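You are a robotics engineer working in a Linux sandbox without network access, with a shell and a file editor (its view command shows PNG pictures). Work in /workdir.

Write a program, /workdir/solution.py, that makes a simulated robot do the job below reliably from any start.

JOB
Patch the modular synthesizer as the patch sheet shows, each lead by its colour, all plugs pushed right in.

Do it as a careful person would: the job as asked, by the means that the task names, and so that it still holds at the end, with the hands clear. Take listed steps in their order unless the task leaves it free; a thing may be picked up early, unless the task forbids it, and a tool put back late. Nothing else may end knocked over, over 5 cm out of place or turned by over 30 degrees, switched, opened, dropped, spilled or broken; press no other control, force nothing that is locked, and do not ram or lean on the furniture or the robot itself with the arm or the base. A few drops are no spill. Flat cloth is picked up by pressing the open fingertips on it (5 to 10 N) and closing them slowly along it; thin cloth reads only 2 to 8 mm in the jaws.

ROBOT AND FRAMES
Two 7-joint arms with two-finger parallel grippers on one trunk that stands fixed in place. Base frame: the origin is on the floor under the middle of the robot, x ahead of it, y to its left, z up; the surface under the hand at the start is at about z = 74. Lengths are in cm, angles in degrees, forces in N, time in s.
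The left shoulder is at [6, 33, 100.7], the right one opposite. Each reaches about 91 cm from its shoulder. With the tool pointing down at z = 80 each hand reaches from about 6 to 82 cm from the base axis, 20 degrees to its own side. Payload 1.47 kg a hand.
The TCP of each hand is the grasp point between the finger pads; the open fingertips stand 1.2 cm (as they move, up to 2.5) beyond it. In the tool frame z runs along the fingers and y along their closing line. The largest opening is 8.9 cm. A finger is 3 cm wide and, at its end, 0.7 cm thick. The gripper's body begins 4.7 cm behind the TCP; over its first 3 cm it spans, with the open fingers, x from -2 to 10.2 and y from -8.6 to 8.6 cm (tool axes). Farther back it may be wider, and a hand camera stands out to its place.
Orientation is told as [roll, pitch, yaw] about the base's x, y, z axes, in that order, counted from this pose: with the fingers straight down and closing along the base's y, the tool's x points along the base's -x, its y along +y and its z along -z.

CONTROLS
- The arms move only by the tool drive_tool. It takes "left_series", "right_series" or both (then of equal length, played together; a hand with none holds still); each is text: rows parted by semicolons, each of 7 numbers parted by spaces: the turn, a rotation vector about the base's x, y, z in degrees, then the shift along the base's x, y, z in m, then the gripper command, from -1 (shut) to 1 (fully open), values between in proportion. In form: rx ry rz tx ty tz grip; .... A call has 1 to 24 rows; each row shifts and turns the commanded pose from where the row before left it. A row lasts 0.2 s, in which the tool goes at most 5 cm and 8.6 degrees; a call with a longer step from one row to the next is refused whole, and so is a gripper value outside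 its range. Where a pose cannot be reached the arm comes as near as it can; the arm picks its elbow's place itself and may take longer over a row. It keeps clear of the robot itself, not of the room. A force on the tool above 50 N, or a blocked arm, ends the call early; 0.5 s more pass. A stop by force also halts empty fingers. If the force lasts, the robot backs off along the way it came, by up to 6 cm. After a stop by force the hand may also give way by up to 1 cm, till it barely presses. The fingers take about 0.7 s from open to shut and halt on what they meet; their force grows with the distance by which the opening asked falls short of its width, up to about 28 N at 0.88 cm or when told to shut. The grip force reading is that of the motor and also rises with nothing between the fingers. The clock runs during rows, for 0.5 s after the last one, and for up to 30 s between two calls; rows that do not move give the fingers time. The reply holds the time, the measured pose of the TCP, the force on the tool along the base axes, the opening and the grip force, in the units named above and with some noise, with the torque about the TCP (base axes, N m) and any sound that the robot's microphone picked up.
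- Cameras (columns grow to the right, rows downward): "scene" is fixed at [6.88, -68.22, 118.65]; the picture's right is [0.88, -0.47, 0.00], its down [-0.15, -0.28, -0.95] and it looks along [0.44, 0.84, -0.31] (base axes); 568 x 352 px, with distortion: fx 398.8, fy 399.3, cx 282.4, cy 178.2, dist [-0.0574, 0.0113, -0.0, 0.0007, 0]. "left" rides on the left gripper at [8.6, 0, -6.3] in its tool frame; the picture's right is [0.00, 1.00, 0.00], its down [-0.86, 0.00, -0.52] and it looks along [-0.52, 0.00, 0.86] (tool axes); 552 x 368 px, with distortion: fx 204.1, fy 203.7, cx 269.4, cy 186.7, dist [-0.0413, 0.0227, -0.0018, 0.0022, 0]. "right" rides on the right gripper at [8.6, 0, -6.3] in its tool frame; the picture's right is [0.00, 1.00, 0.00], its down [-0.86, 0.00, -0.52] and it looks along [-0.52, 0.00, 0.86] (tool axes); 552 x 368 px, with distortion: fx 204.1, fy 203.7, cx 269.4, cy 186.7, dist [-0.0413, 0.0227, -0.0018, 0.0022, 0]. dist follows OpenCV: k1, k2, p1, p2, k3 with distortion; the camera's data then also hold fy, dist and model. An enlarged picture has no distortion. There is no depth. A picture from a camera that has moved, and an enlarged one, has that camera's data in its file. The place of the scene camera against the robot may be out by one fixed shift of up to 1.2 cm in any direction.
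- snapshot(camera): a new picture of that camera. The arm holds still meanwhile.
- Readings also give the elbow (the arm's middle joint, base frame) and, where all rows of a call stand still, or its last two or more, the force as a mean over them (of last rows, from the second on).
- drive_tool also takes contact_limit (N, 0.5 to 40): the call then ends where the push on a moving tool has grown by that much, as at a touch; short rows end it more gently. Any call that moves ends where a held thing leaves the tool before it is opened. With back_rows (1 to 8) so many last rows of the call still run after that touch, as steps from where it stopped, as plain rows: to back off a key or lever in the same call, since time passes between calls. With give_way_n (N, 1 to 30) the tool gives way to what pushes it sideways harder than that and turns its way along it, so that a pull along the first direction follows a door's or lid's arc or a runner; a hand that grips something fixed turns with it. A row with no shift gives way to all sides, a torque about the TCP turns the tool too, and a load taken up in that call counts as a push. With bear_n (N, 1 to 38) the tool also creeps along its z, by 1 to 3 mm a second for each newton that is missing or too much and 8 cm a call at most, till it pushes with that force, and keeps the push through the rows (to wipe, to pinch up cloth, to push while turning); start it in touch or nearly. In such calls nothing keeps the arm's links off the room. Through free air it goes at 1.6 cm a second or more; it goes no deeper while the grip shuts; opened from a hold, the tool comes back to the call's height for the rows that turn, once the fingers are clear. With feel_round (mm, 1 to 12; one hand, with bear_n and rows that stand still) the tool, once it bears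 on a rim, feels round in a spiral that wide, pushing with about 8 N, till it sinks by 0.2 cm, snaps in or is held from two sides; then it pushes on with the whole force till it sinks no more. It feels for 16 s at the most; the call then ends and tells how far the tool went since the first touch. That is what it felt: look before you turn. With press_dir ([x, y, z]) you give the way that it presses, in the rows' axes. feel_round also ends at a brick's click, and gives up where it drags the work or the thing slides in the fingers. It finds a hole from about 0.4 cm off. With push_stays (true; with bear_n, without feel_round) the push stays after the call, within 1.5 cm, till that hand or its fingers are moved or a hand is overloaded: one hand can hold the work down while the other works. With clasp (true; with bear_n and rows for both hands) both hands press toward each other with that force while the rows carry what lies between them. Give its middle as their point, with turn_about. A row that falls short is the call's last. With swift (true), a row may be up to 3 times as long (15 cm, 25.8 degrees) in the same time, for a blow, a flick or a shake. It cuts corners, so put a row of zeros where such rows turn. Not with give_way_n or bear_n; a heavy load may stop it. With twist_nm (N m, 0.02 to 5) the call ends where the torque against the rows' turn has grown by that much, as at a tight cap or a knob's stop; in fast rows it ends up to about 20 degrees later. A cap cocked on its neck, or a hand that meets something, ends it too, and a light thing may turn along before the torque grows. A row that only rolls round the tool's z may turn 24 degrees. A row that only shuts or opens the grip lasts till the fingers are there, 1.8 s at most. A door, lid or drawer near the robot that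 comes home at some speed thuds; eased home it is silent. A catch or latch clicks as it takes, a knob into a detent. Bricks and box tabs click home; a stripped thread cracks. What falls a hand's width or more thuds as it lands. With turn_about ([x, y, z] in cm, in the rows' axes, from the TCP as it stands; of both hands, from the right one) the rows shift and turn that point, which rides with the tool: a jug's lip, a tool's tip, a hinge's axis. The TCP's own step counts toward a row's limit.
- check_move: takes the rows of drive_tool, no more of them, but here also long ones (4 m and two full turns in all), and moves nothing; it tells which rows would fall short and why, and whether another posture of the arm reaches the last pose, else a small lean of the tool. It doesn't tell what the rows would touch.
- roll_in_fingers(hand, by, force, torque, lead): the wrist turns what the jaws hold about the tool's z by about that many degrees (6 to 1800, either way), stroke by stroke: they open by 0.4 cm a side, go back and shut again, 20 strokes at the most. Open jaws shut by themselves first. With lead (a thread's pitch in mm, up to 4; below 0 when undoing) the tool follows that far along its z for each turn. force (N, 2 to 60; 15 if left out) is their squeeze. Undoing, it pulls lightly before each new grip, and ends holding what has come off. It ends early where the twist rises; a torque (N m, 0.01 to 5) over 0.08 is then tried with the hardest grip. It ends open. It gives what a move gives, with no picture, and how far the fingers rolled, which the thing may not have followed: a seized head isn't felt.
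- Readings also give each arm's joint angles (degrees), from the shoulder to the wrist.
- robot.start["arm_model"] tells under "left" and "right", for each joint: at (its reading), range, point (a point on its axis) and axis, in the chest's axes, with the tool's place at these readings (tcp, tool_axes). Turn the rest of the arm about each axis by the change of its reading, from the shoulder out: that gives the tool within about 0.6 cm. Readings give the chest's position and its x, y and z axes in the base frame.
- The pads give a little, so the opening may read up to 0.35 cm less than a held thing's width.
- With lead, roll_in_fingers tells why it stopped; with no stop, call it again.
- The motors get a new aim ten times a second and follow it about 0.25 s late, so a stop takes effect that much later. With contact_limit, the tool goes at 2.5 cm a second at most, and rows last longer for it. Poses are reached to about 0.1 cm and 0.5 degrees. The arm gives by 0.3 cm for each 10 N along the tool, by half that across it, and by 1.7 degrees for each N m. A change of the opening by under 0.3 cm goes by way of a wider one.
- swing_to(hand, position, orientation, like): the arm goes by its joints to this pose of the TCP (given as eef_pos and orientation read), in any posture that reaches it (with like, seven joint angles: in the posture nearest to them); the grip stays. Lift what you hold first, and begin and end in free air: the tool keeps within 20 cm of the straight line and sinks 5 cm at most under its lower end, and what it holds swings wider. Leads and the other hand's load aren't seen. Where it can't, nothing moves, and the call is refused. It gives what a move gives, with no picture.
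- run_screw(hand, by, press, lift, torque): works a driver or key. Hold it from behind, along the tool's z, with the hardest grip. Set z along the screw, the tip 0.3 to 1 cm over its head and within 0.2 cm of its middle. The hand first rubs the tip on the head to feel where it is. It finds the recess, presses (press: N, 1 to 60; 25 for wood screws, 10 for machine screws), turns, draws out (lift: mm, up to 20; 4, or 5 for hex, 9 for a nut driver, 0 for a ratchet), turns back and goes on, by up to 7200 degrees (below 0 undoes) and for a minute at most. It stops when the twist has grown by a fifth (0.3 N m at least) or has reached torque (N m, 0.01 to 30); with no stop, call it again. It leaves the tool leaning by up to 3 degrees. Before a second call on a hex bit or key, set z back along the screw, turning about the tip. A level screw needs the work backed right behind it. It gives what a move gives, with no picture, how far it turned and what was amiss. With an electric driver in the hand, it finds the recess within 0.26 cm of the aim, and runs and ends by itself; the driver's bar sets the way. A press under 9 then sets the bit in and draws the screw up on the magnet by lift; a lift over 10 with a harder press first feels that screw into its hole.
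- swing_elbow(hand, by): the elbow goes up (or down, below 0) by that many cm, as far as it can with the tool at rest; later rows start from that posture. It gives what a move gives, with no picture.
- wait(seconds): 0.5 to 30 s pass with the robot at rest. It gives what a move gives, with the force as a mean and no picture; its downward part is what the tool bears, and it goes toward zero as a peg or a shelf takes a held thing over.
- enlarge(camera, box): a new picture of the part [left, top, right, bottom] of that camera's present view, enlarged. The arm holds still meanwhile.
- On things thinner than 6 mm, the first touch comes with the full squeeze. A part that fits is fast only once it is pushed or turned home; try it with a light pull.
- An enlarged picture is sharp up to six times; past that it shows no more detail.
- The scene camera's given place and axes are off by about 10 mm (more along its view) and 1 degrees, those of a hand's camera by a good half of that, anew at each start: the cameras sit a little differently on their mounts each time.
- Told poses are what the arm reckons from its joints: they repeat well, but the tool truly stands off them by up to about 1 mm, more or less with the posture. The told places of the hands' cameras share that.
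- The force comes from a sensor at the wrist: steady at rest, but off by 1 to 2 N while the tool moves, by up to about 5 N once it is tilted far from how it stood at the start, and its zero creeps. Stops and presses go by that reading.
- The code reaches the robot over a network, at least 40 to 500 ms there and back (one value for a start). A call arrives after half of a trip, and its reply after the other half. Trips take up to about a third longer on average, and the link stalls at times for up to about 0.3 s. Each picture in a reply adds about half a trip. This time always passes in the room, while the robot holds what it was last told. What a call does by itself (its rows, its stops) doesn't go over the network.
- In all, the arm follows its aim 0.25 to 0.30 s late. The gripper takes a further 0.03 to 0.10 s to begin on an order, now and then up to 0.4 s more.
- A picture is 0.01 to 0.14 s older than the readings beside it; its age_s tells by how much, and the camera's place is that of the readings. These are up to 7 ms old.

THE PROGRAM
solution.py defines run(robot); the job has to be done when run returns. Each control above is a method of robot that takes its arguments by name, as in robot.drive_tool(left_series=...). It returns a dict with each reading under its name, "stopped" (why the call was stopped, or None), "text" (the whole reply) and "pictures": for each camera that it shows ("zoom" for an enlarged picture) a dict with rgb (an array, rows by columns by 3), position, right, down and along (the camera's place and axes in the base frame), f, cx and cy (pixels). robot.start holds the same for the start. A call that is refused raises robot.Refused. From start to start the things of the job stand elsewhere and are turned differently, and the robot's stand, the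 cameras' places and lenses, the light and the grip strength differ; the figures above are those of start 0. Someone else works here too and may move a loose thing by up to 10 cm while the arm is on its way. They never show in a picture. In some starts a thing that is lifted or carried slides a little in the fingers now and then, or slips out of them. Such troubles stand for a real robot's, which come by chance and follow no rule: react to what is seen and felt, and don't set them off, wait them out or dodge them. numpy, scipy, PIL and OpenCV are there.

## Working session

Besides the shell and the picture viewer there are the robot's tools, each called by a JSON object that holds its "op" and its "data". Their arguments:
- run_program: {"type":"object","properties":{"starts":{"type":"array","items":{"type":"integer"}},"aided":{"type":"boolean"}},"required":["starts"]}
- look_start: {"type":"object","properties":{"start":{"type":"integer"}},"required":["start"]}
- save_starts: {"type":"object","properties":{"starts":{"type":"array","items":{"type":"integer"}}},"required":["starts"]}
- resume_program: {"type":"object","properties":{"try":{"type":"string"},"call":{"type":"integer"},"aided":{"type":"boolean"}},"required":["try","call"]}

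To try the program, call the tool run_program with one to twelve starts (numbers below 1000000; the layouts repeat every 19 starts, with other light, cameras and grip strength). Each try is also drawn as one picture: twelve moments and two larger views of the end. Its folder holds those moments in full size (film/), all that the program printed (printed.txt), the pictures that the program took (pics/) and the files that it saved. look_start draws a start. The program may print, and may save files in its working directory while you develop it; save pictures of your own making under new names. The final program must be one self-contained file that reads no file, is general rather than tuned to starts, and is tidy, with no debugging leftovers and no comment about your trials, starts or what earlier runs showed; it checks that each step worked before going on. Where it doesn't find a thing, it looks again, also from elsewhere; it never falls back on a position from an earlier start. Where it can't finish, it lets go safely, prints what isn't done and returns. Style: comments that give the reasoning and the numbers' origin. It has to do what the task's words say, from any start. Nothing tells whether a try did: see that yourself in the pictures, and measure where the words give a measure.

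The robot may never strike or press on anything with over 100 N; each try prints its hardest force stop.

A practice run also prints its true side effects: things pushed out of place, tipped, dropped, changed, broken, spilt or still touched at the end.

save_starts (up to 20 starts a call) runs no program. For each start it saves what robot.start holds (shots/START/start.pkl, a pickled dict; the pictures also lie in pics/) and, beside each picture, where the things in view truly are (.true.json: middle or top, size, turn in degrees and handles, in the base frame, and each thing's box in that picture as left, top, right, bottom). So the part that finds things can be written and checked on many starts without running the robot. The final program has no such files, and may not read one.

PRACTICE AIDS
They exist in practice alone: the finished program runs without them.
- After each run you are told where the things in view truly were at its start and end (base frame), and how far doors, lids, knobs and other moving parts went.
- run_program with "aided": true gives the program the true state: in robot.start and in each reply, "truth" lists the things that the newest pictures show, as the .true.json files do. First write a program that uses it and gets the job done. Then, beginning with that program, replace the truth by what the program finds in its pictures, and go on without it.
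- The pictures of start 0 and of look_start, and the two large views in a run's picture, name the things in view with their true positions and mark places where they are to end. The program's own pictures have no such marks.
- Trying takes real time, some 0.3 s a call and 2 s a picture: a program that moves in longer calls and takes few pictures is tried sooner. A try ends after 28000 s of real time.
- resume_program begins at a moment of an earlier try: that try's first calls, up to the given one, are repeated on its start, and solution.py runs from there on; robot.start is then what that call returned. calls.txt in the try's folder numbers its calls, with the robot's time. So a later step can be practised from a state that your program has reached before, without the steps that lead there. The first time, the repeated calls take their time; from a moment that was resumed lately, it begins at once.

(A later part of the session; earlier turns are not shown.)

View /workdir/tmp/m.png

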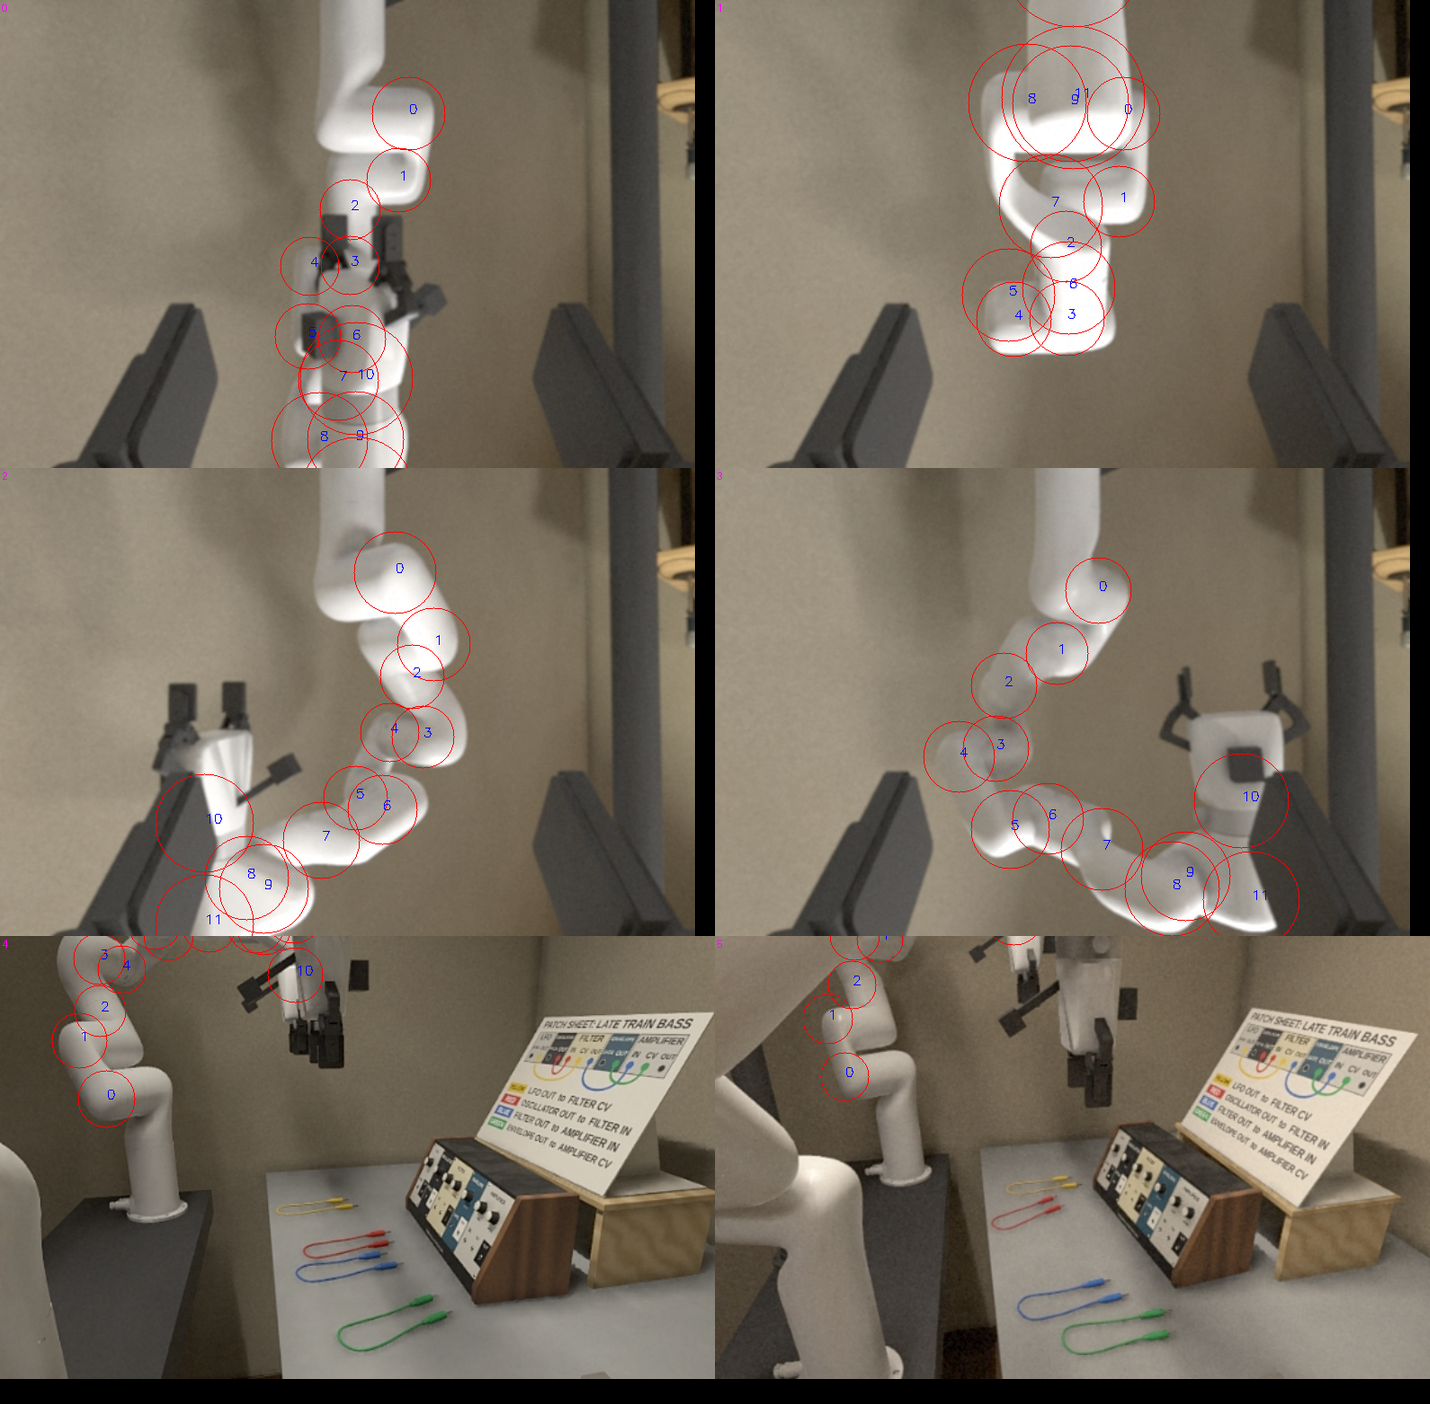

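```bash
cd /workdir && grep -v "travel\|swung\|  step\|unloaded\|joints" runs/010_start6/log.txt | cut -c1-230 | sed -n '1,75p'
```

```text
3 t0 sheet score=0.76 patch={'yellow': [1, 5], 'red': [3, 4], 'blue': [6, 9], 'green': [8, 10]}
19 t27 calibrated side=left n=4 mount=[ 0.57  0.05 -0.05 -0.53 -0.47  0.13] origin=[53.75 -1.94 80.11] yaw=-0.71 wall=54.06
21 t30 survey view=021_left colour=yellow plugs=[(51.49 32.73 74.53 y-34.3 d0.0 s0.89) (52.89 37.04 74.53 y-34.0 d0.0 s0.85)] seated={} TRUE [52.93 37.11 74.5 ] y-33 d0 [51.53 32.71 74.5 ] y-33 d0
21 t30 choice side=left colour=yellow jack=1 plug=(51.49 32.73 74.53 y-34.3 d0.0 s0.89) merit=8.04
25 t34 fit views=[023_zoom 025_zoom] colour=yellow rough=(51.49 32.73 74.53 y-34.3 d0.0 s0.89) plug=(51.60 32.80 74.47 y-33.3 d0.5 s0.80) TRUE [52.93 37.11 74.5 ] y-33 d0 [51.53 32.71 74.5 ] y-33 d0
29 t40 grasp touched=True sunk=-0.08 flat=True opening=1.08 off=[-0.07  0.05  0.07]
32 t47 in hand view=032_zoom colour=yellow expected=(49.89 14.56 86.33 y-1.0 d24.0 s1.00) plug=(49.89 14.58 86.28 y-0.9 d24.0 s0.64) d=[ 0.03  0.03 -0.05] TRUE [42.11 28.7  74.7 ] y92 d10 [49.9 14.5 86.2] y0 d24
34 t49 stand-off view=034_zoom seen=B jack=1 d=[ 0.01 -0.01  0.03]
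36 t53 try offset=(0, 0) touched=False tip=[ 0.01 -0.04 -0.74] force=[-1.27 -0.01  2.97]
      39 ['heard: snap']
51 t68 survey view=051_left colour=yellow plugs=[(42.32 27.96 74.53 y80.0 d0.0 s0.95)] seated={1: 'yellow'} TRUE [42.37 27.9  74.5 ] y80 d1 [52.6  11.48 80.6 ] y5 d24
51 t68 choice side=left colour=yellow jack=5 plug=(42.32 27.96 74.53 y80.0 d0.0 s0.95) merit=-3.10
57 t76 fit views=[055_zoom 057_zoom] colour=yellow rough=(42.32 27.96 74.53 y80.0 d0.0 s0.95) plug=(42.27 28.04 74.44 y79.8 d1.0 s0.79) TRUE [42.37 27.9  74.5 ] y80 d1 [52.6  11.48 80.6 ] y5 d24
61 t83 grasp touched=True sunk=-0.12 flat=True opening=1.12 off=[-0.02 -0.06  0.12]
64 t90 in hand view=064_zoom colour=yellow expected=(49.71 -0.40 86.39 y-0.9 d24.0 s1.00) plug=(49.70 -0.43 86.30 y-1.6 d23.7 s0.72) d=[ 0.03 -0.07 -0.08] TRUE [49.61 -0.56 86.3 ] y16 d24 [52.6  11.48 80.6 ] y6 d24
66 t91 stand-off view=066_zoom seen=B jack=5 d=[-0.01 -0.09  0.09]
68 t96 try offset=(0, 0) touched=False tip=[ 0.04 -0.   -0.64] force=[0.63 0.86 3.22]
      69 ['heard: snap']
69 t97 bear tip=[ 0.09 -0.1  -1.47] force=[0.78 1.09 7.15] text=heard: snap stopped=None
73 t102 bear tip=[ 0.11 -0.45 -1.26] force=[-0.45  1.91 13.66] text= stopped=None
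77 t108 survey view=077_left colour=red plugs=[(42.93 13.33 74.53 y-23.3 d0.0 s0.93) (45.66 16.97 74.53 y-22.4 d0.0 s0.92)] seated={1: 'yellow', 5: 'yellow'} TRUE [45.71 16.87 74.5 ] y-22 d0 [43.01 13.27 74.5 ] y-22 d0
77 t108 choice side=left colour=red jack=3 plug=(42.93 13.33 74.53 y-23.3 d0.0 s0.93) merit=9.34
83 t116 fit views=[081_zoom 083_zoom] colour=red rough=(42.93 13.33 74.53 y-23.3 d0.0 s0.93) plug=(43.22 13.28 74.39 y-22.0 d-0.0 s0.83) TRUE [45.71 16.87 74.5 ] y-22 d0 [43.01 13.27 74.5 ] y-22 d0
83 !! red: the red plug does not lie as it seemed
89 t125 survey view=089_left colour=red plugs=[(42.91 13.33 74.53 y-22.5 d0.0 s0.92) (45.69 16.91 74.53 y-22.4 d0.0 s0.90)] seated={1: 'yellow', 5: 'yellow'} TRUE [45.71 16.87 74.5 ] y-22 d0 [43.01 13.27 74.5 ] y-22 d0
89 t125 choice side=right colour=red jack=3 plug=(42.91 13.33 74.53 y-22.5 d0.0 s0.92) merit=9.34
101 t144 calibrated side=right n=4 mount=[ 0.01  0.61 -1.09 -0.    0.57  0.59] origin=[53.65 -1.92 80.11] yaw=-0.72 wall=54.06
107 t153 fit views=[105_zoom 107_zoom] colour=red rough=(42.91 13.33 74.53 y-22.5 d0.0 s0.92) plug=(42.93 13.38 74.41 y-21.9 d0.6 s0.84) TRUE [45.71 16.87 74.5 ] y-22 d0 [43.01 13.27 74.5 ] y-22 d0
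111 t159 grasp touched=True sunk=-0.19 flat=True opening=1.08 off=[-0.08  0.01  0.18]
114 t164 in hand view=114_zoom colour=red expected=(49.67 2.52 86.26 y-0.9 d24.1 s1.00) plug=(49.73 2.55 86.20 y-1.0 d24.3 s0.65) d=[ 0.08  0.02 -0.04] TRUE [44.15 14.61 74.9 ] y75 d17 [49.7   2.41 86.1 ] y-3 d24
116 t166 stand-off view=116_zoom seen=B jack=3 d=[-0.03  0.02  0.03]
118 t170 try offset=(0, 0) touched=False tip=[ 0.01  0.03 -0.82] force=[0.12 0.03 1.65]
      122 ['heard: snap']
135 t186 survey view=135_right colour=red plugs=[(44.70 15.34 74.53 y60.1 d0.0 s0.98)] seated={1: 'yellow', 5: 'yellow', 3: 'red'} TRUE [44.8  15.43 74.5 ] y60 d0 [52.5   5.52 80.6 ] y-6 d23
135 t186 choice side=left colour=red jack=4 plug=(44.70 15.34 74.53 y60.1 d0.0 s0.98) merit=-1.51
141 t194 fit views=[139_zoom 141_zoom] colour=red rough=(44.70 15.34 74.53 y60.1 d0.0 s0.98) plug=(44.88 15.66 74.39 y60.1 d-0.0 s0.82) TRUE [44.8  15.43 74.5 ] y60 d0 [52.5   5.52 80.6 ] y-6 d23
145 t200 grasp touched=True sunk=-0.18 flat=True opening=1.08 off=[0.04 0.01 0.2 ]
148 t206 in hand view=148_zoom colour=red expected=(49.57 2.69 86.32 y-0.9 d23.9 s1.00) plug=(49.43 2.74 86.31 y-0.4 d23.8 s0.74) d=[-0.12  0.08 -0.06] TRUE [49.31  2.65 86.3 ] y15 d24 [52.5   5.52 80.6 ] y-6 d24
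150 t208 stand-off view=150_zoom seen=B jack=4 d=[ 0.02 -0.06 -0.03]
152 t212 try offset=(0, 0) touched=True tip=[ 0.05  0.04 -0.27] force=[-0.29  0.57  0.69]
156 t215 in hand view=156_zoom colour=red expected=(49.57 2.61 86.33 y-0.3 d24.1 s1.00) plug=(49.64 2.61 86.47 y-0.6 d25.2 s0.74) d=[ 0.   -0.02  0.1 ] TRUE [49.71  2.44 86.2 ] y16 d24 [52.5   5.52 80.6 ] y-6 d24
158 t217 stand-off view=158_zoom seen=B jack=4 d=[ 0.01  0.04 -0.04]
160 t221 try offset=(0, 0) touched=True tip=[-0.02  0.1  -0.38] force=[ 0.57 -0.38 -2.59]
163 t226 try offset=(0, 0.25) touched=True tip=[-0.01  0.24 -0.22] force=[ 0.39 -1.22 -1.2 ]
166 t229 try offset=(0, -0.25) touched=True tip=[ 0.05 -0.26  0.74] force=[ 0.77 -2.04 -3.77]
169 t233 try offset=(0.2, 0) touched=True tip=[ 0.21 -0.    0.14] force=[ 0.31 -0.27  0.86]
172 t237 try offset=(-0.2, 0) touched=True tip=[-0.19  0.06  0.06] force=[-0.09 -0.13  1.04]
175 t242 try offset=(0, 0.5) touched=True tip=[0.09 0.48 0.03] force=[ 0.51 -0.1   0.72]
178 t246 try offset=(0, -0.5) touched=True tip=[ 0.04 -0.6   0.02] force=[-0.18 -0.4   1.14]
179 !! red: the red plug does not find its jack
183 t251 survey view=183_left colour=red plugs=[(49.15 2.72 74.53 y-123.2 d0.0 s0.61)] seated={1: 'yellow', 5: 'yellow', 3: 'red'} TRUE [47.92  2.38 76.4 ] y-67 d70 [52.5   5.52 80.6 ] y-6 d24
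183 !! red: the red plug lies where no hand can take it
187 t255 survey view=187_left colour=red plugs=[(48.75 2.91 74.53 y-101.3 d0.0 s0.64)] seated={1: 'yellow', 5: 'yellow', 3: 'red'} TRUE [47.92  2.38 76.4 ] y-67 d70 [52.5   5.52 80.6 ] y-6 d24
187 !! red: the red plug lies where no hand can take it
193 t263 survey view=193_right colour=blue plugs=[(44.21 -18.38 74.53 y0.3 d0.0 s0.97) (42.98 -13.98 74.53 y1.8 d0.0 s0.97)] seated={1: 'yellow', 5: 'yellow', 3: 'red'} TRUE [ 43.1 -13.9  74.5] y0 d0 [ 44.3 -18.3  74.5] y0 d0
193 t263 choice side=right colour=blue jack=6 plug=(42.98 -13.98 74.53 y1.8 d0.0 s0.97) merit=8.94
199 t268 fit views=[197_zoom 199_zoom] colour=blue rough=(42.98 -13.98 74.53 y1.8 d0.0 s0.97) plug=(43.16 -13.92 74.40 y0.3 d0.1 s0.78) TRUE [ 43.1 -13.9  74.5] y0 d0 [ 44.3 -18.3  74.5] y0 d0
203 t274 grasp touched=True sunk=-0.18 flat=True opening=1.08 off=[0.04 0.03 0.18]
206 t280 in hand view=206_zoom colour=blue expected=(49.61 -0.41 86.40 y-0.8 d23.8 s1.00) plug=(49.62 -0.35 86.25 y-1.2 d24.1 s0.41) d=[ 0.07  0.04 -0.15] TRUE [49.5 -0.4 86.3] y-1 d24 [40.2 -9.1 75. ] y-91 d20
208 t282 stand-off view=208_zoom seen=B jack=6 d=[0.03 0.02 0.02]
210 t286 try offset=(0, 0) touched=False tip=[-0.02 -0.02 -0.67] force=[-0.66 -0.61  3.35]
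211 t288 bear tip=[-0.07 -0.04 -1.46] force=[ 0.88 -0.17  7.03] text= stopped=None
      212 ['heard: snap']
215 t293 bear tip=[-0.05 -0.4  -1.3 ] force=[ 1.46  1.87 14.49] text= stopped=None
219 t298 survey view=219_right colour=blue plugs=[(41.94 -12.88 74.53 y-75.6 d0.0 s0.96)] seated={1: 'yellow', 5: 'yellow', 3: 'red', 6: 'blue'} TRUE [52.4 -3.5 80.6] y-1 d24 [ 42.06 -12.91  74.6 ] y-77 d2
219 t298 choice side=right colour=blue jack=9 plug=(41.94 -12.88 74.53 y-75.6 d0.0 s0.96) merit=-0.33
223 t303 fit views=[221_zoom 223_zoom] colour=blue rough=(41.94 -12.88 74.53 y-75.6 d0.0 s0.96) plug=(42.01 -12.75 74.60 y-76.0 d2.8 s0.80) TRUE [52.4 -3.5 80.6] y-1 d24 [ 42.06 -12.91  74.6 ] y-77 d2
227 t309 grasp touched=True sunk=0.04 flat=True opening=1.12 off=[-0.03  0.02 -0.04]
230 t316 in hand view=230_zoom colour=blue expected=(49.39 -12.31 86.36 y-0.8 d24.0 s1.00) plug=(49.45 -12.27 86.32 y0.1 d26.0 s0.57) d=[ 0.07  0.08 -0.11] TRUE [52.4 -3.5 80.6] y-1 d24 [ 49.41 -12.24  86.2 ] y-18 d25
232 t317 stand-off view=232_zoom seen=B jack=9 d=[-0.01  0.01  0.03]
234 t322 try offset=(0, 0) touched=False tip=[ 0.02 -0.01 -0.75] force=[-1.07  0.05  2.34]
      237 ['heard: snap']
253 t346 survey view=253_right colour=green plugs=[(53.49 -30.56 74.53 y-19.1 d0.0 s0.98) (56.03 -26.74 74.53 y-17.9 d0.0 s0.98)] seated={1: 'yellow', 5: 'yellow', 3: 'red', 6: 'blue', 9: 'blue'} TRUE [ 56.11 -26.74  74.5 ] y-18 d
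253 !! green: the green plug lies where no hand can take it
257 t350 survey view=257_right colour=green plugs=[(53.49 -30.65 74.53 y-18.9 d0.0 s0.98) (55.99 -26.85 74.53 y-18.1 d0.0 s0.98)] seated={1: 'yellow', 5: 'yellow', 3: 'red', 6: 'blue', 9: 'blue'} TRUE [ 56.11 -26.74  74.5 ] y-18 d
```

```bash
cd /workdir && python3 tmp/t8.py 10 2>&1 | tail -12; ls -d runs/010*
```

```text
10 32 y mid [ 0.03  0.02 -0.05] tip [ 0.03  0.03 -0.05] yaw 0.1 dip 24.0 sc 0.64 true mid [ 0.05 -0.06 -0.04] dip 24
10 64 y mid [ 0.03 -0.03 -0.09] tip [ 0.03 -0.07 -0.08] yaw -0.8 dip 23.7 sc 0.72 true mid [-0.08 -0.1  -0.05] dip 24
10 114 r mid [ 0.08  0.03 -0.03] tip [ 0.08  0.02 -0.04] yaw -0.2 dip 24.3 sc 0.65 true mid [ 0.08 -0.12 -0.05] dip 24
10 148 r mid [-0.12  0.05 -0.06] tip [-0.12  0.08 -0.06] yaw 0.5 dip 23.8 sc 0.74 true mid [-0.26  0.01 -0.05] dip 24
10 156 r mid [ 0.04 -0.01  0.14] tip [ 0.04 -0.02  0.09] yaw -0.3 dip 25.1 sc 0.74 true mid [ 0.16 -0.11  0.01] dip 24
10 206 b mid [ 0.07  0.05 -0.14] tip [ 0.07  0.04 -0.15] yaw -0.4 dip 24.1 sc 0.41 true mid [-0.07  0.01 -0.06] dip 24
10 230 b mid [ 0.07  0.05 -0.02] tip [ 0.07  0.08 -0.11] yaw 0.9 dip 26.0 sc 0.57 true mid [ 0.05  0.01 -0.06] dip 25
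runs/010_start0
runs/010_start2
runs/010_start6
```

```bash
cd /workdir && ls -la . src tmp | head -100 && wc -l src/*.py && cat build.py
```

```text
.:
total 116
drwxr-xr-x 10 agent agent  4096 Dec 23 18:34 .
drwxr-xr-x 22 root  root   4096 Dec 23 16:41 ..
-rw-r--r--  1 agent agent   413 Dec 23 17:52 build.py
drwxr-xr-x  2 agent agent  4096 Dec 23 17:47 exp
drwxr-xr-x  2 agent agent  4096 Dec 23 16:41 pics
drwxr-xr-x 16 agent agent  4096 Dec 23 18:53 runs
drwxr-xr-x 21 agent agent  4096 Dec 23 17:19 shots
-rw-r--r--  1 agent agent 68270 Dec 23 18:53 solution.py
drwxr-xr-x  2 agent agent  4096 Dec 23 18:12 src
drwxr-xr-x  2 agent agent  4096 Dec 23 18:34 src_v1
drwxr-xr-x  3 agent agent  4096 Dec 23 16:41 start0
drwxr-xr-x  2 agent agent  4096 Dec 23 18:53 tmp

src:
total 92
drwxr-xr-x  2 agent agent  4096 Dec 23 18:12 .
drwxr-xr-x 10 agent agent  4096 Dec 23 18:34 ..
-rw-r--r--  1 agent agent  2903 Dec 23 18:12 dev.py
-rw-r--r--  1 agent agent  5185 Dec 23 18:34 p1_geometry.py
-rw-r--r--  1 agent agent  8194 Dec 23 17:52 p2_boards.py
-rw-r--r--  1 agent agent  3936 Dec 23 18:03 p3_sheet.py
-rw-r--r--  1 agent agent  8271 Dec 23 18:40 p4_plugs.py
-rw-r--r--  1 agent agent 13425 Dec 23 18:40 p5_arm.py
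-rw-r--r--  1 agent agent  4055 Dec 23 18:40 p6_holds.py
-rw-r--r--  1 agent agent 21804 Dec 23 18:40 p7_job.py

tmp:
total 17392
drwxr-xr-x  2 agent agent    4096 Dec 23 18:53 .
drwxr-xr-x 10 agent agent    4096 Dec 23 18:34 ..
-rw-r--r--  1 agent agent    2087 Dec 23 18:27 L.py
-rw-r--r--  1 agent agent 2470000 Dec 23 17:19 all_left_0.png
-rw-r--r--  1 agent agent 2579931 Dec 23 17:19 all_left_1.png
-rw-r--r--  1 agent agent 2417407 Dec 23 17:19 all_right_0.png
-rw-r--r--  1 agent agent 2768997 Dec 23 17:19 all_right_1.png
-rw-r--r--  1 agent agent 2492057 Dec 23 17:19 all_scene_0.png
-rw-r--r--  1 agent agent 2717583 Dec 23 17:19 all_scene_1.png
-rw-r--r--  1 agent agent    2942 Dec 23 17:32 ba.py
-rw-r--r--  1 agent agent    2393 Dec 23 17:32 ba2.py
-rw-r--r--  1 agent agent     886 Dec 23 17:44 ba3.py
-rw-r--r--  1 agent agent    1586 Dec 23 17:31 ik.py
-rw-r--r--  1 agent agent  622324 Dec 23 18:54 m.png
-rw-r--r--  1 agent agent 1559846 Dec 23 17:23 m2.png
-rw-r--r--  1 agent agent     572 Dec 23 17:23 mont.py
-rw-r--r--  1 agent agent     960 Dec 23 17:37 plugdim.py
-rw-r--r--  1 agent agent    1126 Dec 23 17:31 rect.py
-rw-r--r--  1 agent agent    1896 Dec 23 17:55 sh1.py
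-rw-r--r--  1 agent agent   64870 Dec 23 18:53 sol.py
-rw-r--r--  1 agent agent    1194 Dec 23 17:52 t1.py
-rw-r--r--  1 agent agent    1306 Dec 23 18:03 t2.py
-rw-r--r--  1 agent agent    1941 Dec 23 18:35 t3.py
-rw-r--r--  1 agent agent    1193 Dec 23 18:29 t4.py
-rw-r--r--  1 agent agent     625 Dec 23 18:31 t5.py
-rw-r--r--  1 agent agent     701 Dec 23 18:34 t6.py
-rw-r--r--  1 agent agent     715 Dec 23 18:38 t7.py
-rw-r--r--  1 agent agent    1257 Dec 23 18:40 t8.py
-rw-r--r--  1 agent agent    1257 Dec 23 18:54 t9.py
-rw-r--r--  1 agent agent    1550 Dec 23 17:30 top.py
-rw-r--r--  1 agent agent    1082 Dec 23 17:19 truth.py
-rw-r--r--  1 agent agent     312 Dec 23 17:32 x0.npy
-rw-r--r--  1 agent agent     497 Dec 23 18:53 x1.py
   86 src/dev.py
  129 src/p1_geometry.py
  160 src/p2_boards.py
   68 src/p3_sheet.py
  164 src/p4_plugs.py
  250 src/p5_arm.py
   88 src/p6_holds.py
  396 src/p7_job.py
 1341 total
import sys,glob,re
mode=sys.argv[1]
txt=''.join(open(f).read() for f in sorted(glob.glob('src/p[0-9]*.py')))
if mode=='final':
    txt=''.join(l for l in txt.splitlines(True) if '#DBG' not in l)
    open('solution.py','w').write(txt)
else:
    open('tmp/sol.py','w').write(txt)
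    if mode=='dev': open('solution.py','w').write(txt+open('src/dev.py').read()+(open(sys.argv[2]).read() if len(sys.argv)>2 else ''))
```

```bash
cd /workdir && cat src/p1_geometry.py src/p2_boards.py src/p3_sheet.py
```

```text
"""Patch the modular synthesizer as its patch sheet shows.

Lengths are in cm, angles in degrees, forces in N; positions are in the base frame.
"""
import cv2
import numpy as np
from scipy.ndimage import gaussian_filter1d, map_coordinates
from scipy.optimize import least_squares
from scipy.spatial.distance import cdist
from scipy.spatial.transform import Rotation

TABLE = 74.0            # from the job's description; every grasp also feels for it
UP = np.array([0.0, 0.0, 1.0])

# The synthesizer, as measured in calibrated pictures. Panel coordinates are
# (s, u, n): to the viewer's right, up the slope, out of the panel; their origin
# is the middle of the row of jacks.
TILT = 24.0             # the panel leans back by this, so the jacks point this far down
JACK_Z = TABLE + 6.11
JACKS = (np.arange(12) - 5.5) * 3.0
PANEL_BOTTOM, PANEL_TOP = -3.03, 9.82
LABEL_HALF, LABEL_BOTTOM, LABEL_TOP = 1.3, -1.15, 2.45     # the patch round each OUT jack
MODULES = ((-18, -12, (200, 200, 200)), (-12, -6, (35, 35, 40)), (-6, 3, (215, 205, 160)),
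           (3, 9, (40, 85, 110)), (9, 18, (205, 205, 205)))  # from, to, colour
CASE_HALF, CASE_FRONT, CASE_BACK, CASE_TOP = 19.8, 2.3, 14.5, TABLE + 16.2
KNOB_U, KNOB_RADIUS, KNOB_HEIGHT = 6.0, 1.0, 1.6

# A plug, as distances behind the tip of its pin, and its radii.
PIN, SHOULDER, TAIL = 1.4, 4.2, 5.25
BODY_R, NECK_R, TAIL_R, CABLE_R = 0.535, 0.39, 0.29, 0.18

# The hand, in its tool frame.
CAMERA = np.array([8.6, 0.0, -6.3])
HEEL = np.array([1.5, 0.0, 2.49])     # the nearly shut fingertips' corner on the camera's side
FULL_OPENING = 8.89

COLOURS = ("yellow", "red", "blue", "green")


def unit(v):
    return v / np.linalg.norm(v, axis=-1, keepdims=True)


def turn(vector):
    """Rotation matrix of a rotation vector in degrees."""
    return cv2.Rodrigues(np.radians(np.asarray(vector, float)))[0]


def turn_between(a, b):
    """Rotation vector in degrees that takes the orientation a to b."""
    return Rotation.from_matrix(b @ a.T).as_rotvec(degrees=True)


def direction(yaw, dip=0.0):
    """Unit vector with that heading, pointing `dip` below the horizontal."""
    yaw, dip = np.broadcast_arrays(np.radians(yaw), np.radians(dip))
    return np.stack([np.cos(yaw) * np.cos(dip), np.sin(yaw) * np.cos(dip), -np.sin(dip)], -1)


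def heading(v):
    return np.degrees(np.arctan2(v[1], v[0]))


def wrapped(angle):
    return (angle + 180) % 360 - 180


FINGERS_DOWN = np.diag([-1.0, 1.0, -1.0])


def attitude(yaw, lean):
    """Tool axes with the fingertips swung forward by `lean`, the camera behind them."""
    return turn([0, 0, yaw]) @ turn([0, -lean, 0]) @ FINGERS_DOWN


class Board:
    """An upright plane that leans back: the panel or the sheet."""

    def __init__(self, origin, yaw, tilt, roll=0.0):
        self.origin, self.yaw, self.tilt = np.array(origin, float), yaw, tilt
        self.ahead = direction(yaw)
        normal, right = -direction(yaw, tilt), direction(yaw - 90)
        self.axes = np.array([right, np.cross(normal, right), normal]) @ turn(normal * roll).T
        self.right, self.normal = self.axes[0], self.axes[2]

    def at(self, s, u=0.0, n=0.0):
        return self.origin + np.stack(np.broadcast_arrays(s, u, n), -1) @ self.axes

    def local(self, points):
        return (points - self.origin) @ self.axes.T

    def over_table(self, s, out, height=0.0):
        """The point `out` in front of the origin and `height` over the table."""
        return np.r_[(self.origin + s * self.right - out * self.ahead)[:2], TABLE + height]

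    def out(self, points):
        return (self.origin - points) @ self.ahead


class View:
    """A picture and its camera's pose. `mount` corrects the told pose: a shift and a
    rotation vector, both in the camera's own axes."""

    def __init__(self, picture, mount=np.zeros(6)):
        self.picture, self.rgb, self.f = picture, picture["rgb"], picture["f"]
        told = np.array([picture["right"], picture["down"], picture["along"]], float)
        self.eye = np.asarray(picture["position"], float) + mount[:3] @ told
        self.axes = turn(mount[3:]) @ told

    def project(self, points):
        p, q = self.picture, (points - self.eye) @ self.axes.T
        depth = np.maximum(q[..., 2], 1e-3)
        x, y = q[..., 0] / depth, q[..., 1] / depth
        if "dist" in p:
            k1, k2, p1, p2, k3 = p["dist"]
            r2 = np.minimum(x * x + y * y, 4.0)     # the model only holds inside the picture
            radial = 1 + r2 * (k1 + r2 * (k2 + r2 * k3))
            x, y = (x * radial + 2 * p1 * x * y + p2 * (r2 + 2 * x * x),
                    y * radial + p1 * (r2 + 2 * y * y) + 2 * p2 * x * y)
        return np.stack([p["f"] * x + p["cx"], p.get("fy", p["f"]) * y + p["cy"]], -1)

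    def inside(self, pixels):
        rows, columns = self.rgb.shape[:2]
        return ((pixels >= 0) & (pixels <= [columns - 1, rows - 1])).all(-1)

    def resample(self, image, grid):
        """The image as it falls on a 2-D grid of points; zero outside the picture."""
        pixels = np.clip(self.project(grid), -9, 9999).astype(np.float32)
        return cv2.remap(image, pixels[..., 0], pixels[..., 1], cv2.INTER_LINEAR)


# ---------------------------------------------------------------------------- edges

class Edges:
    """Where a model's edges really are in a picture.

    Each edge is a point with a tangent and a direction toward its inner side. The
    image (one or several channels) is searched across it for the steepest change, with
    `falling` only for one that falls from the inner side outward. `reach` is how far
    to search and `span` how far to average along the edge, in cm at the edge's distance.
    """

    def __init__(self, view, image, points, tangents, inward, reach, span, falling=True):
        pixels = view.project(points)
        along = unit(view.project(points + 0.01 * tangents) - pixels + 1e-9)
        normal = along[:, ::-1] * [1, -1]
        normal *= -np.sign(((view.project(points + 0.01 * inward) - pixels) * normal).sum(1))[:, None]
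        scale = view.f / np.maximum((points - view.eye) @ view.axes[2], 1.0)
        across, beside = np.linspace(-reach, reach, 41), np.linspace(-span, span, 5)
        grid = pixels[:, None, None] + scale[:, None, None, None] * (
            normal[:, None, None] * across[:, None, None] + along[:, None, None] * beside[:, None])
        profile = np.stack([map_coordinates(channel, [grid[..., 1], grid[..., 0]], order=1).mean(2)
                            for channel in np.moveaxis(np.atleast_3d(image), 2, 0)], -1)
        slope = gaussian_filter1d(profile, 2.0, axis=1, order=1, mode="nearest")
        slope = -slope[..., 0] if falling else np.linalg.norm(slope, axis=-1)
        rows, peak = np.arange(len(points)), slope[:, 2:-2].argmax(1) + 2
        a, b, c = (slope[rows, peak + k] for k in (-1, 0, 1))
        shift = np.clip(0.5 * (a - c) / np.minimum(a - 2 * b + c, -1e-9), -1, 1)
        offset = across[peak] + shift * (across[1] - across[0])
        self.inner = profile[rows, np.maximum(peak - 8, 0)]
        self.outer = profile[rows, np.minimum(peak + 8, 40)]
        self.in_view = view.inside(grid).all((1, 2))
        self.ok = self.in_view & (peak > 2) & (peak < 38)
        self.seen = pixels + normal * (offset * scale)[:, None]
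        self.gauge = normal / scale[:, None]

    def misses(self, view, points):
        """By how many cm the points miss the edges that were found."""
        return ((view.project(points) - self.seen) * self.gauge).sum(1)[self.ok]


# ---------------------------------------------------------------------------- panel

def panel_marks():
    """Short pieces of the panel's light/dark borders, as rows of (s, u), the tangent,
    and the direction to the light side. Modules are 0.04 narrower a side than their slots."""
    marks = []
    for left, right in ((-18, -12), (-6, 3), (9, 18)):
        for u in (-2.0, 3.3, 4.3, 8.2, 9.2):
            marks += [(left + 0.04, u, 0, 1, 1, 0), (right - 0.04, u, 0, 1, -1, 0)]
        marks += [(left + 0.04, u, 0, 1, 1, 0) for u in (-0.5, 0.7, 1.9)]
        for s in np.arange(left + 0.75, right, 1.5):
            marks += [(s, PANEL_BOTTOM, 1, 0, 0, 1), (s, PANEL_TOP, 1, 0, 0, -1)]
    for _, right, colour in MODULES:
        s, light = right - 1.5, 1 if colour[0] < 128 else -1
        marks += [(s - LABEL_HALF, u, 0, 1, light, 0) for u in (-0.5, 0.7, 1.9)]
        for side in (-0.7, 0.7):
            marks += [(s + side, LABEL_BOTTOM, 1, 0, 0, light), (s + side, LABEL_TOP, 1, 0, 0, -light)]
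    return np.array(marks, float)


MARKS = panel_marks()


def mark_points(panel):
    return panel.at(MARKS[:, 0], MARKS[:, 1])


def panel_edges(view, panel, reach):
    # Blur mixes light, not grey levels: with the gamma undone, it does not shift an edge.
    light = ((view.rgb / 255.0) ** 2.2).mean(2)
    edges = Edges(view, light, mark_points(panel), MARKS[:, 2:4] @ panel.axes[:2],
                  MARKS[:, 4:6] @ panel.axes[:2], reach, 0.3)
    edges.ok &= edges.inner[:, 0] > 2.0 * edges.outer[:, 0] + 0.002
    return edges


def fit_panel(view, panel, reaches=(1.2, 0.7, 0.35)):
    """The panel's pose in this one view, starting from `panel`; None if it is not there."""
    start = np.r_[panel.origin, panel.yaw, TILT, 0.0]
    slack = np.array([2.0, 2.0, 1.0, 3.0, 0.7, 0.7])       # it stands level on the table
    x = start
    for reach in reaches:
        edges = panel_edges(view, Board(x[:3], *x[3:]), reach)
        if edges.ok.sum() < 12:
            return None

        def errors(x):
            return np.r_[edges.misses(view, mark_points(Board(x[:3], *x[3:]))),
                         0.05 * (x - start) / slack]

        x = least_squares(errors, x, loss="cauchy", f_scale=reach / 6).x
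    good = np.abs(errors(x)[:-6]) < 0.08
    upright = MARKS[edges.ok, 3] == 1
    if min(good[upright].sum(), good[~upright].sum()) < 6 or good.sum() < 0.4 * edges.in_view.sum():
        return None
    return Board(x[:3], *x[3:])


def fit_mount(pictures, panel):
    """How a hand's camera really sits, from pictures of the panel at different yaws and
    leans: only the right mount puts the panel in the same place in all of them.
    Returns the mount and the panel, or None."""
    found = [(p, fit_panel(View(p), panel, (2.0, 1.2, 0.7, 0.35))) for p in pictures]
    found = [(p, panel_edges(View(p), board, 0.3)) for p, board in found if board is not None]
    if len(found) < 3:
        return None

    def errors(x):
        mount, points, slips = x[:6], mark_points(Board(x[6:9], x[9], TILT)), x[10:].reshape(-1, 6)
        misses = [e.misses(View(p, mount + slip), points) / 0.03 for (p, e), slip in zip(found, slips)]
        # Spreads from the robot's description: the mount, and each single told pose.
        return np.concatenate(misses + [mount / 1.0, (slips / np.repeat([0.04, 0.1], 3)).ravel(),
                                        [(x[8] - JACK_Z) / 0.03]])

    x = np.r_[np.zeros(6), panel.origin, panel.yaw, np.zeros(6 * len(found))]
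    x = least_squares(errors, x).x
    x = least_squares(errors, x, loss="soft_l1", f_scale=2.0).x
    return x[:6], Board(x[6:9], x[9], TILT)


def painted(patches, box, cell):
    """A template of coloured rectangles (from s, to s, from u, to u, colour) on black."""
    s, u = np.meshgrid(np.arange(box[0], box[1] + cell / 2, cell / 4),
                       np.arange(box[3], box[2] - cell / 2, -cell / 4))
    image = np.full(s.shape + (3,), 25, np.float32)
    for s0, s1, u0, u1, colour in patches:
        image[(s >= s0) & (s < s1) & (u >= u0) & (u < u1)] = colour
    return np.ascontiguousarray(cv2.GaussianBlur(image, (0, 0), 2.5)[::4, ::4])


def match_board(view, patches, box, cell, planes, half_s, half_u):
    """Lay the picture on each of the planes and slide the template over it.
    Returns the best correlation and the board that gave it."""
    template = painted(patches, box, cell)
    s = np.arange(box[0] - half_s, box[1] + half_s, cell)
    u = np.arange(box[3] + half_u, box[2] - half_u, -cell)
    image, best = view.rgb.astype(np.float32), (-1.0, None)
    for plane in planes:
        flat = view.resample(image, plane.at(*np.meshgrid(s, u)))
        scores = cv2.matchTemplate(flat + 1e-2 * (s % 1)[:, None].astype(np.float32), template,
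                                   cv2.TM_CCOEFF_NORMED)
        _, score, _, (column, row) = cv2.minMaxLoc(scores)
        if score > best[0]:
            best = (score, Board(plane.at(s[column] - box[0], u[row] - box[3]), plane.yaw, plane.tilt))
    return best


def search_panel(view):
    """Look for the panel anywhere on the table ahead: (correlation, board)."""
    patches = [(a, b, PANEL_BOTTOM, PANEL_TOP, colour) for a, b, colour in MODULES]
    patches += [(b - 1.5 - LABEL_HALF, b - 1.5 + LABEL_HALF, LABEL_BOTTOM, LABEL_TOP,
                 (230,) * 3 if colour[0] < 128 else (30,) * 3) for _, b, colour in MODULES]
    box = (-18.5, 18.5, -4.5, 10.5)
    planes = [Board([x, 0, JACK_Z], yaw, TILT) for x in np.arange(35, 82, 1.5) for yaw in range(-24, 25, 4)]
    _, rough = match_board(view, patches, box, 0.75, planes, 36, 1.5)
    planes = [Board([*(rough.origin + d * rough.ahead)[:2], JACK_Z], rough.yaw + a, TILT)
              for d in np.arange(-3, 3.1, 0.5) for a in range(-3, 4)]
    return match_board(view, patches, box, 0.4, planes, 2, 1.2)


# ---------------------------------------------------------------------------- sheet and wall

def tint(rgb, colour):
    """How clearly each pixel has a lead's colour, from 0 to 1. The lower bounds lie above
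    what wood, the wall and the cream and teal modules give, the upper below the leads."""
    r, g, b = np.moveaxis(np.asarray(rgb, np.float32), -1, 0)
    excess, low, high = {"yellow": (np.minimum(g, 2.5 * g - r) - b - 2 * np.maximum(g - r, 0), 0.25, 0.55),
                         "red": (r - np.maximum(g, b), 0.3, 0.65),
                         "blue": (b - np.maximum(r, g), 0.12, 0.42),
                         "green": (g - np.maximum(r, b), 0.08, 0.38)}[colour]
    share = excess / (np.maximum(np.maximum(r, g), b) + 10)      # + 10 keeps dark grain out
    return np.clip((share - low) / (high - low), 0, 1)


# The sheet is A3 and leans back by 30 degrees on a riser behind the synthesizer. It draws
# the panel 1.08 times as wide; its origin is the middle of the drawn row of jacks.
SHEET_TILT, SHEET_SCALE, SHEET_Z = 30.0, 1.08, TABLE + 32.4
LEGEND_S, LEGEND_ROWS = (-19.3, -12.6), (-7.7, -10.5, -13.4, -16.2)


def search_sheet(view, panel):
    """Where the sheet stands: (correlation, board). The template has no patch in it."""
    patches = [(-99, 99, -99, 99, (120, 110, 95)), (-21.1, 21.1, -20.7, 9.3, (230, 225, 215)),
               (-19.3, 18.6, 6.7, 8.3, (150,) * 3)]
    patches += [(SHEET_SCALE * a + 0.15, SHEET_SCALE * b - 0.15, -1.5, 5.7, 0.8 * np.array(colour) + 20)
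                for a, b, colour in MODULES]
    patches += [(*LEGEND_S, u - 1, u + 1, (120,) * 3) for u in LEGEND_ROWS]
    box = (-23, 23, -18, 11)
    planes = [Board(panel.over_table(0, -behind, SHEET_Z - TABLE), yaw, SHEET_TILT)
              for behind in range(14, 48, 2) for yaw in range(-16, 17, 4)]
    _, rough = match_board(view, patches, box, 0.8, planes, 20, 8)
    planes = [Board(rough.origin + d * unit(rough.origin - view.eye), rough.yaw + a, SHEET_TILT)
              for d in np.arange(-6, 6.1, 1.0) for a in range(-4, 5)]
    return match_board(view, patches, box, 0.35, planes, 2, 2)


def read_sheet(view, sheet):
    """{colour: its two jacks} in the legend's order, or None unless all of it is legible."""
    def spots(s, u, half_s, half_u):
        return view.resample(view.rgb, sheet.at(*np.meshgrid(s + np.linspace(-half_s, half_s, 7),
                                                             u + np.linspace(-half_u, half_u, 7))))

    paper = np.percentile(spots(0, -5.8, 19, 0.3).reshape(-1, 3), 70, axis=0) + 1.0

    def colour_at(*where):
        rgb = spots(*where) * (200 / paper)       # takes out the camera's colour cast
        strengths = [np.percentile(tint(rgb, colour), 85) for colour in COLOURS]
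        return COLOURS[np.argmax(strengths)] if max(strengths) > 0.6 else None

    dots = [colour_at(SHEET_SCALE * s, 0.0, 0.6, 0.5) for s in JACKS]
    legend = [colour_at(np.mean(LEGEND_S), u, 3.0, 0.7) for u in LEGEND_ROWS]
    patch = {colour: [j for j, dot in enumerate(dots) if dot == colour] for colour in legend if colour}
    complete = len(patch) == len(LEGEND_ROWS) and all(len(jacks) == 2 for jacks in patch.values())
    return patch if complete else None


def find_wall(view, panel):
    """The y at which the grey table meets the beige wall on the left, or None."""
    x, y = panel.origin[0] + np.arange(-16, 2, 0.5), np.arange(panel.origin[1] + 24, 90, 0.25)
    grid = np.stack([*np.meshgrid(x, y), np.full((len(y), len(x)), TABLE)], -1)
    rgb = np.median(view.resample(view.rgb, grid), axis=1) + 1.0
    seen = view.inside(view.project(grid)).all(1)
    warmth = np.log(rgb[:, 0] / rgb[:, 2])[seen]
    steps = [np.median(warmth[k:k + 12]) - np.median(warmth[k - 12:k]) + warmth[k:k + 3].mean()
             - warmth[k - 3:k].mean() for k in range(12, len(warmth) - 12)]
    return y[seen][12 + np.argmax(steps)] if steps and max(steps) > 0.2 else None
```

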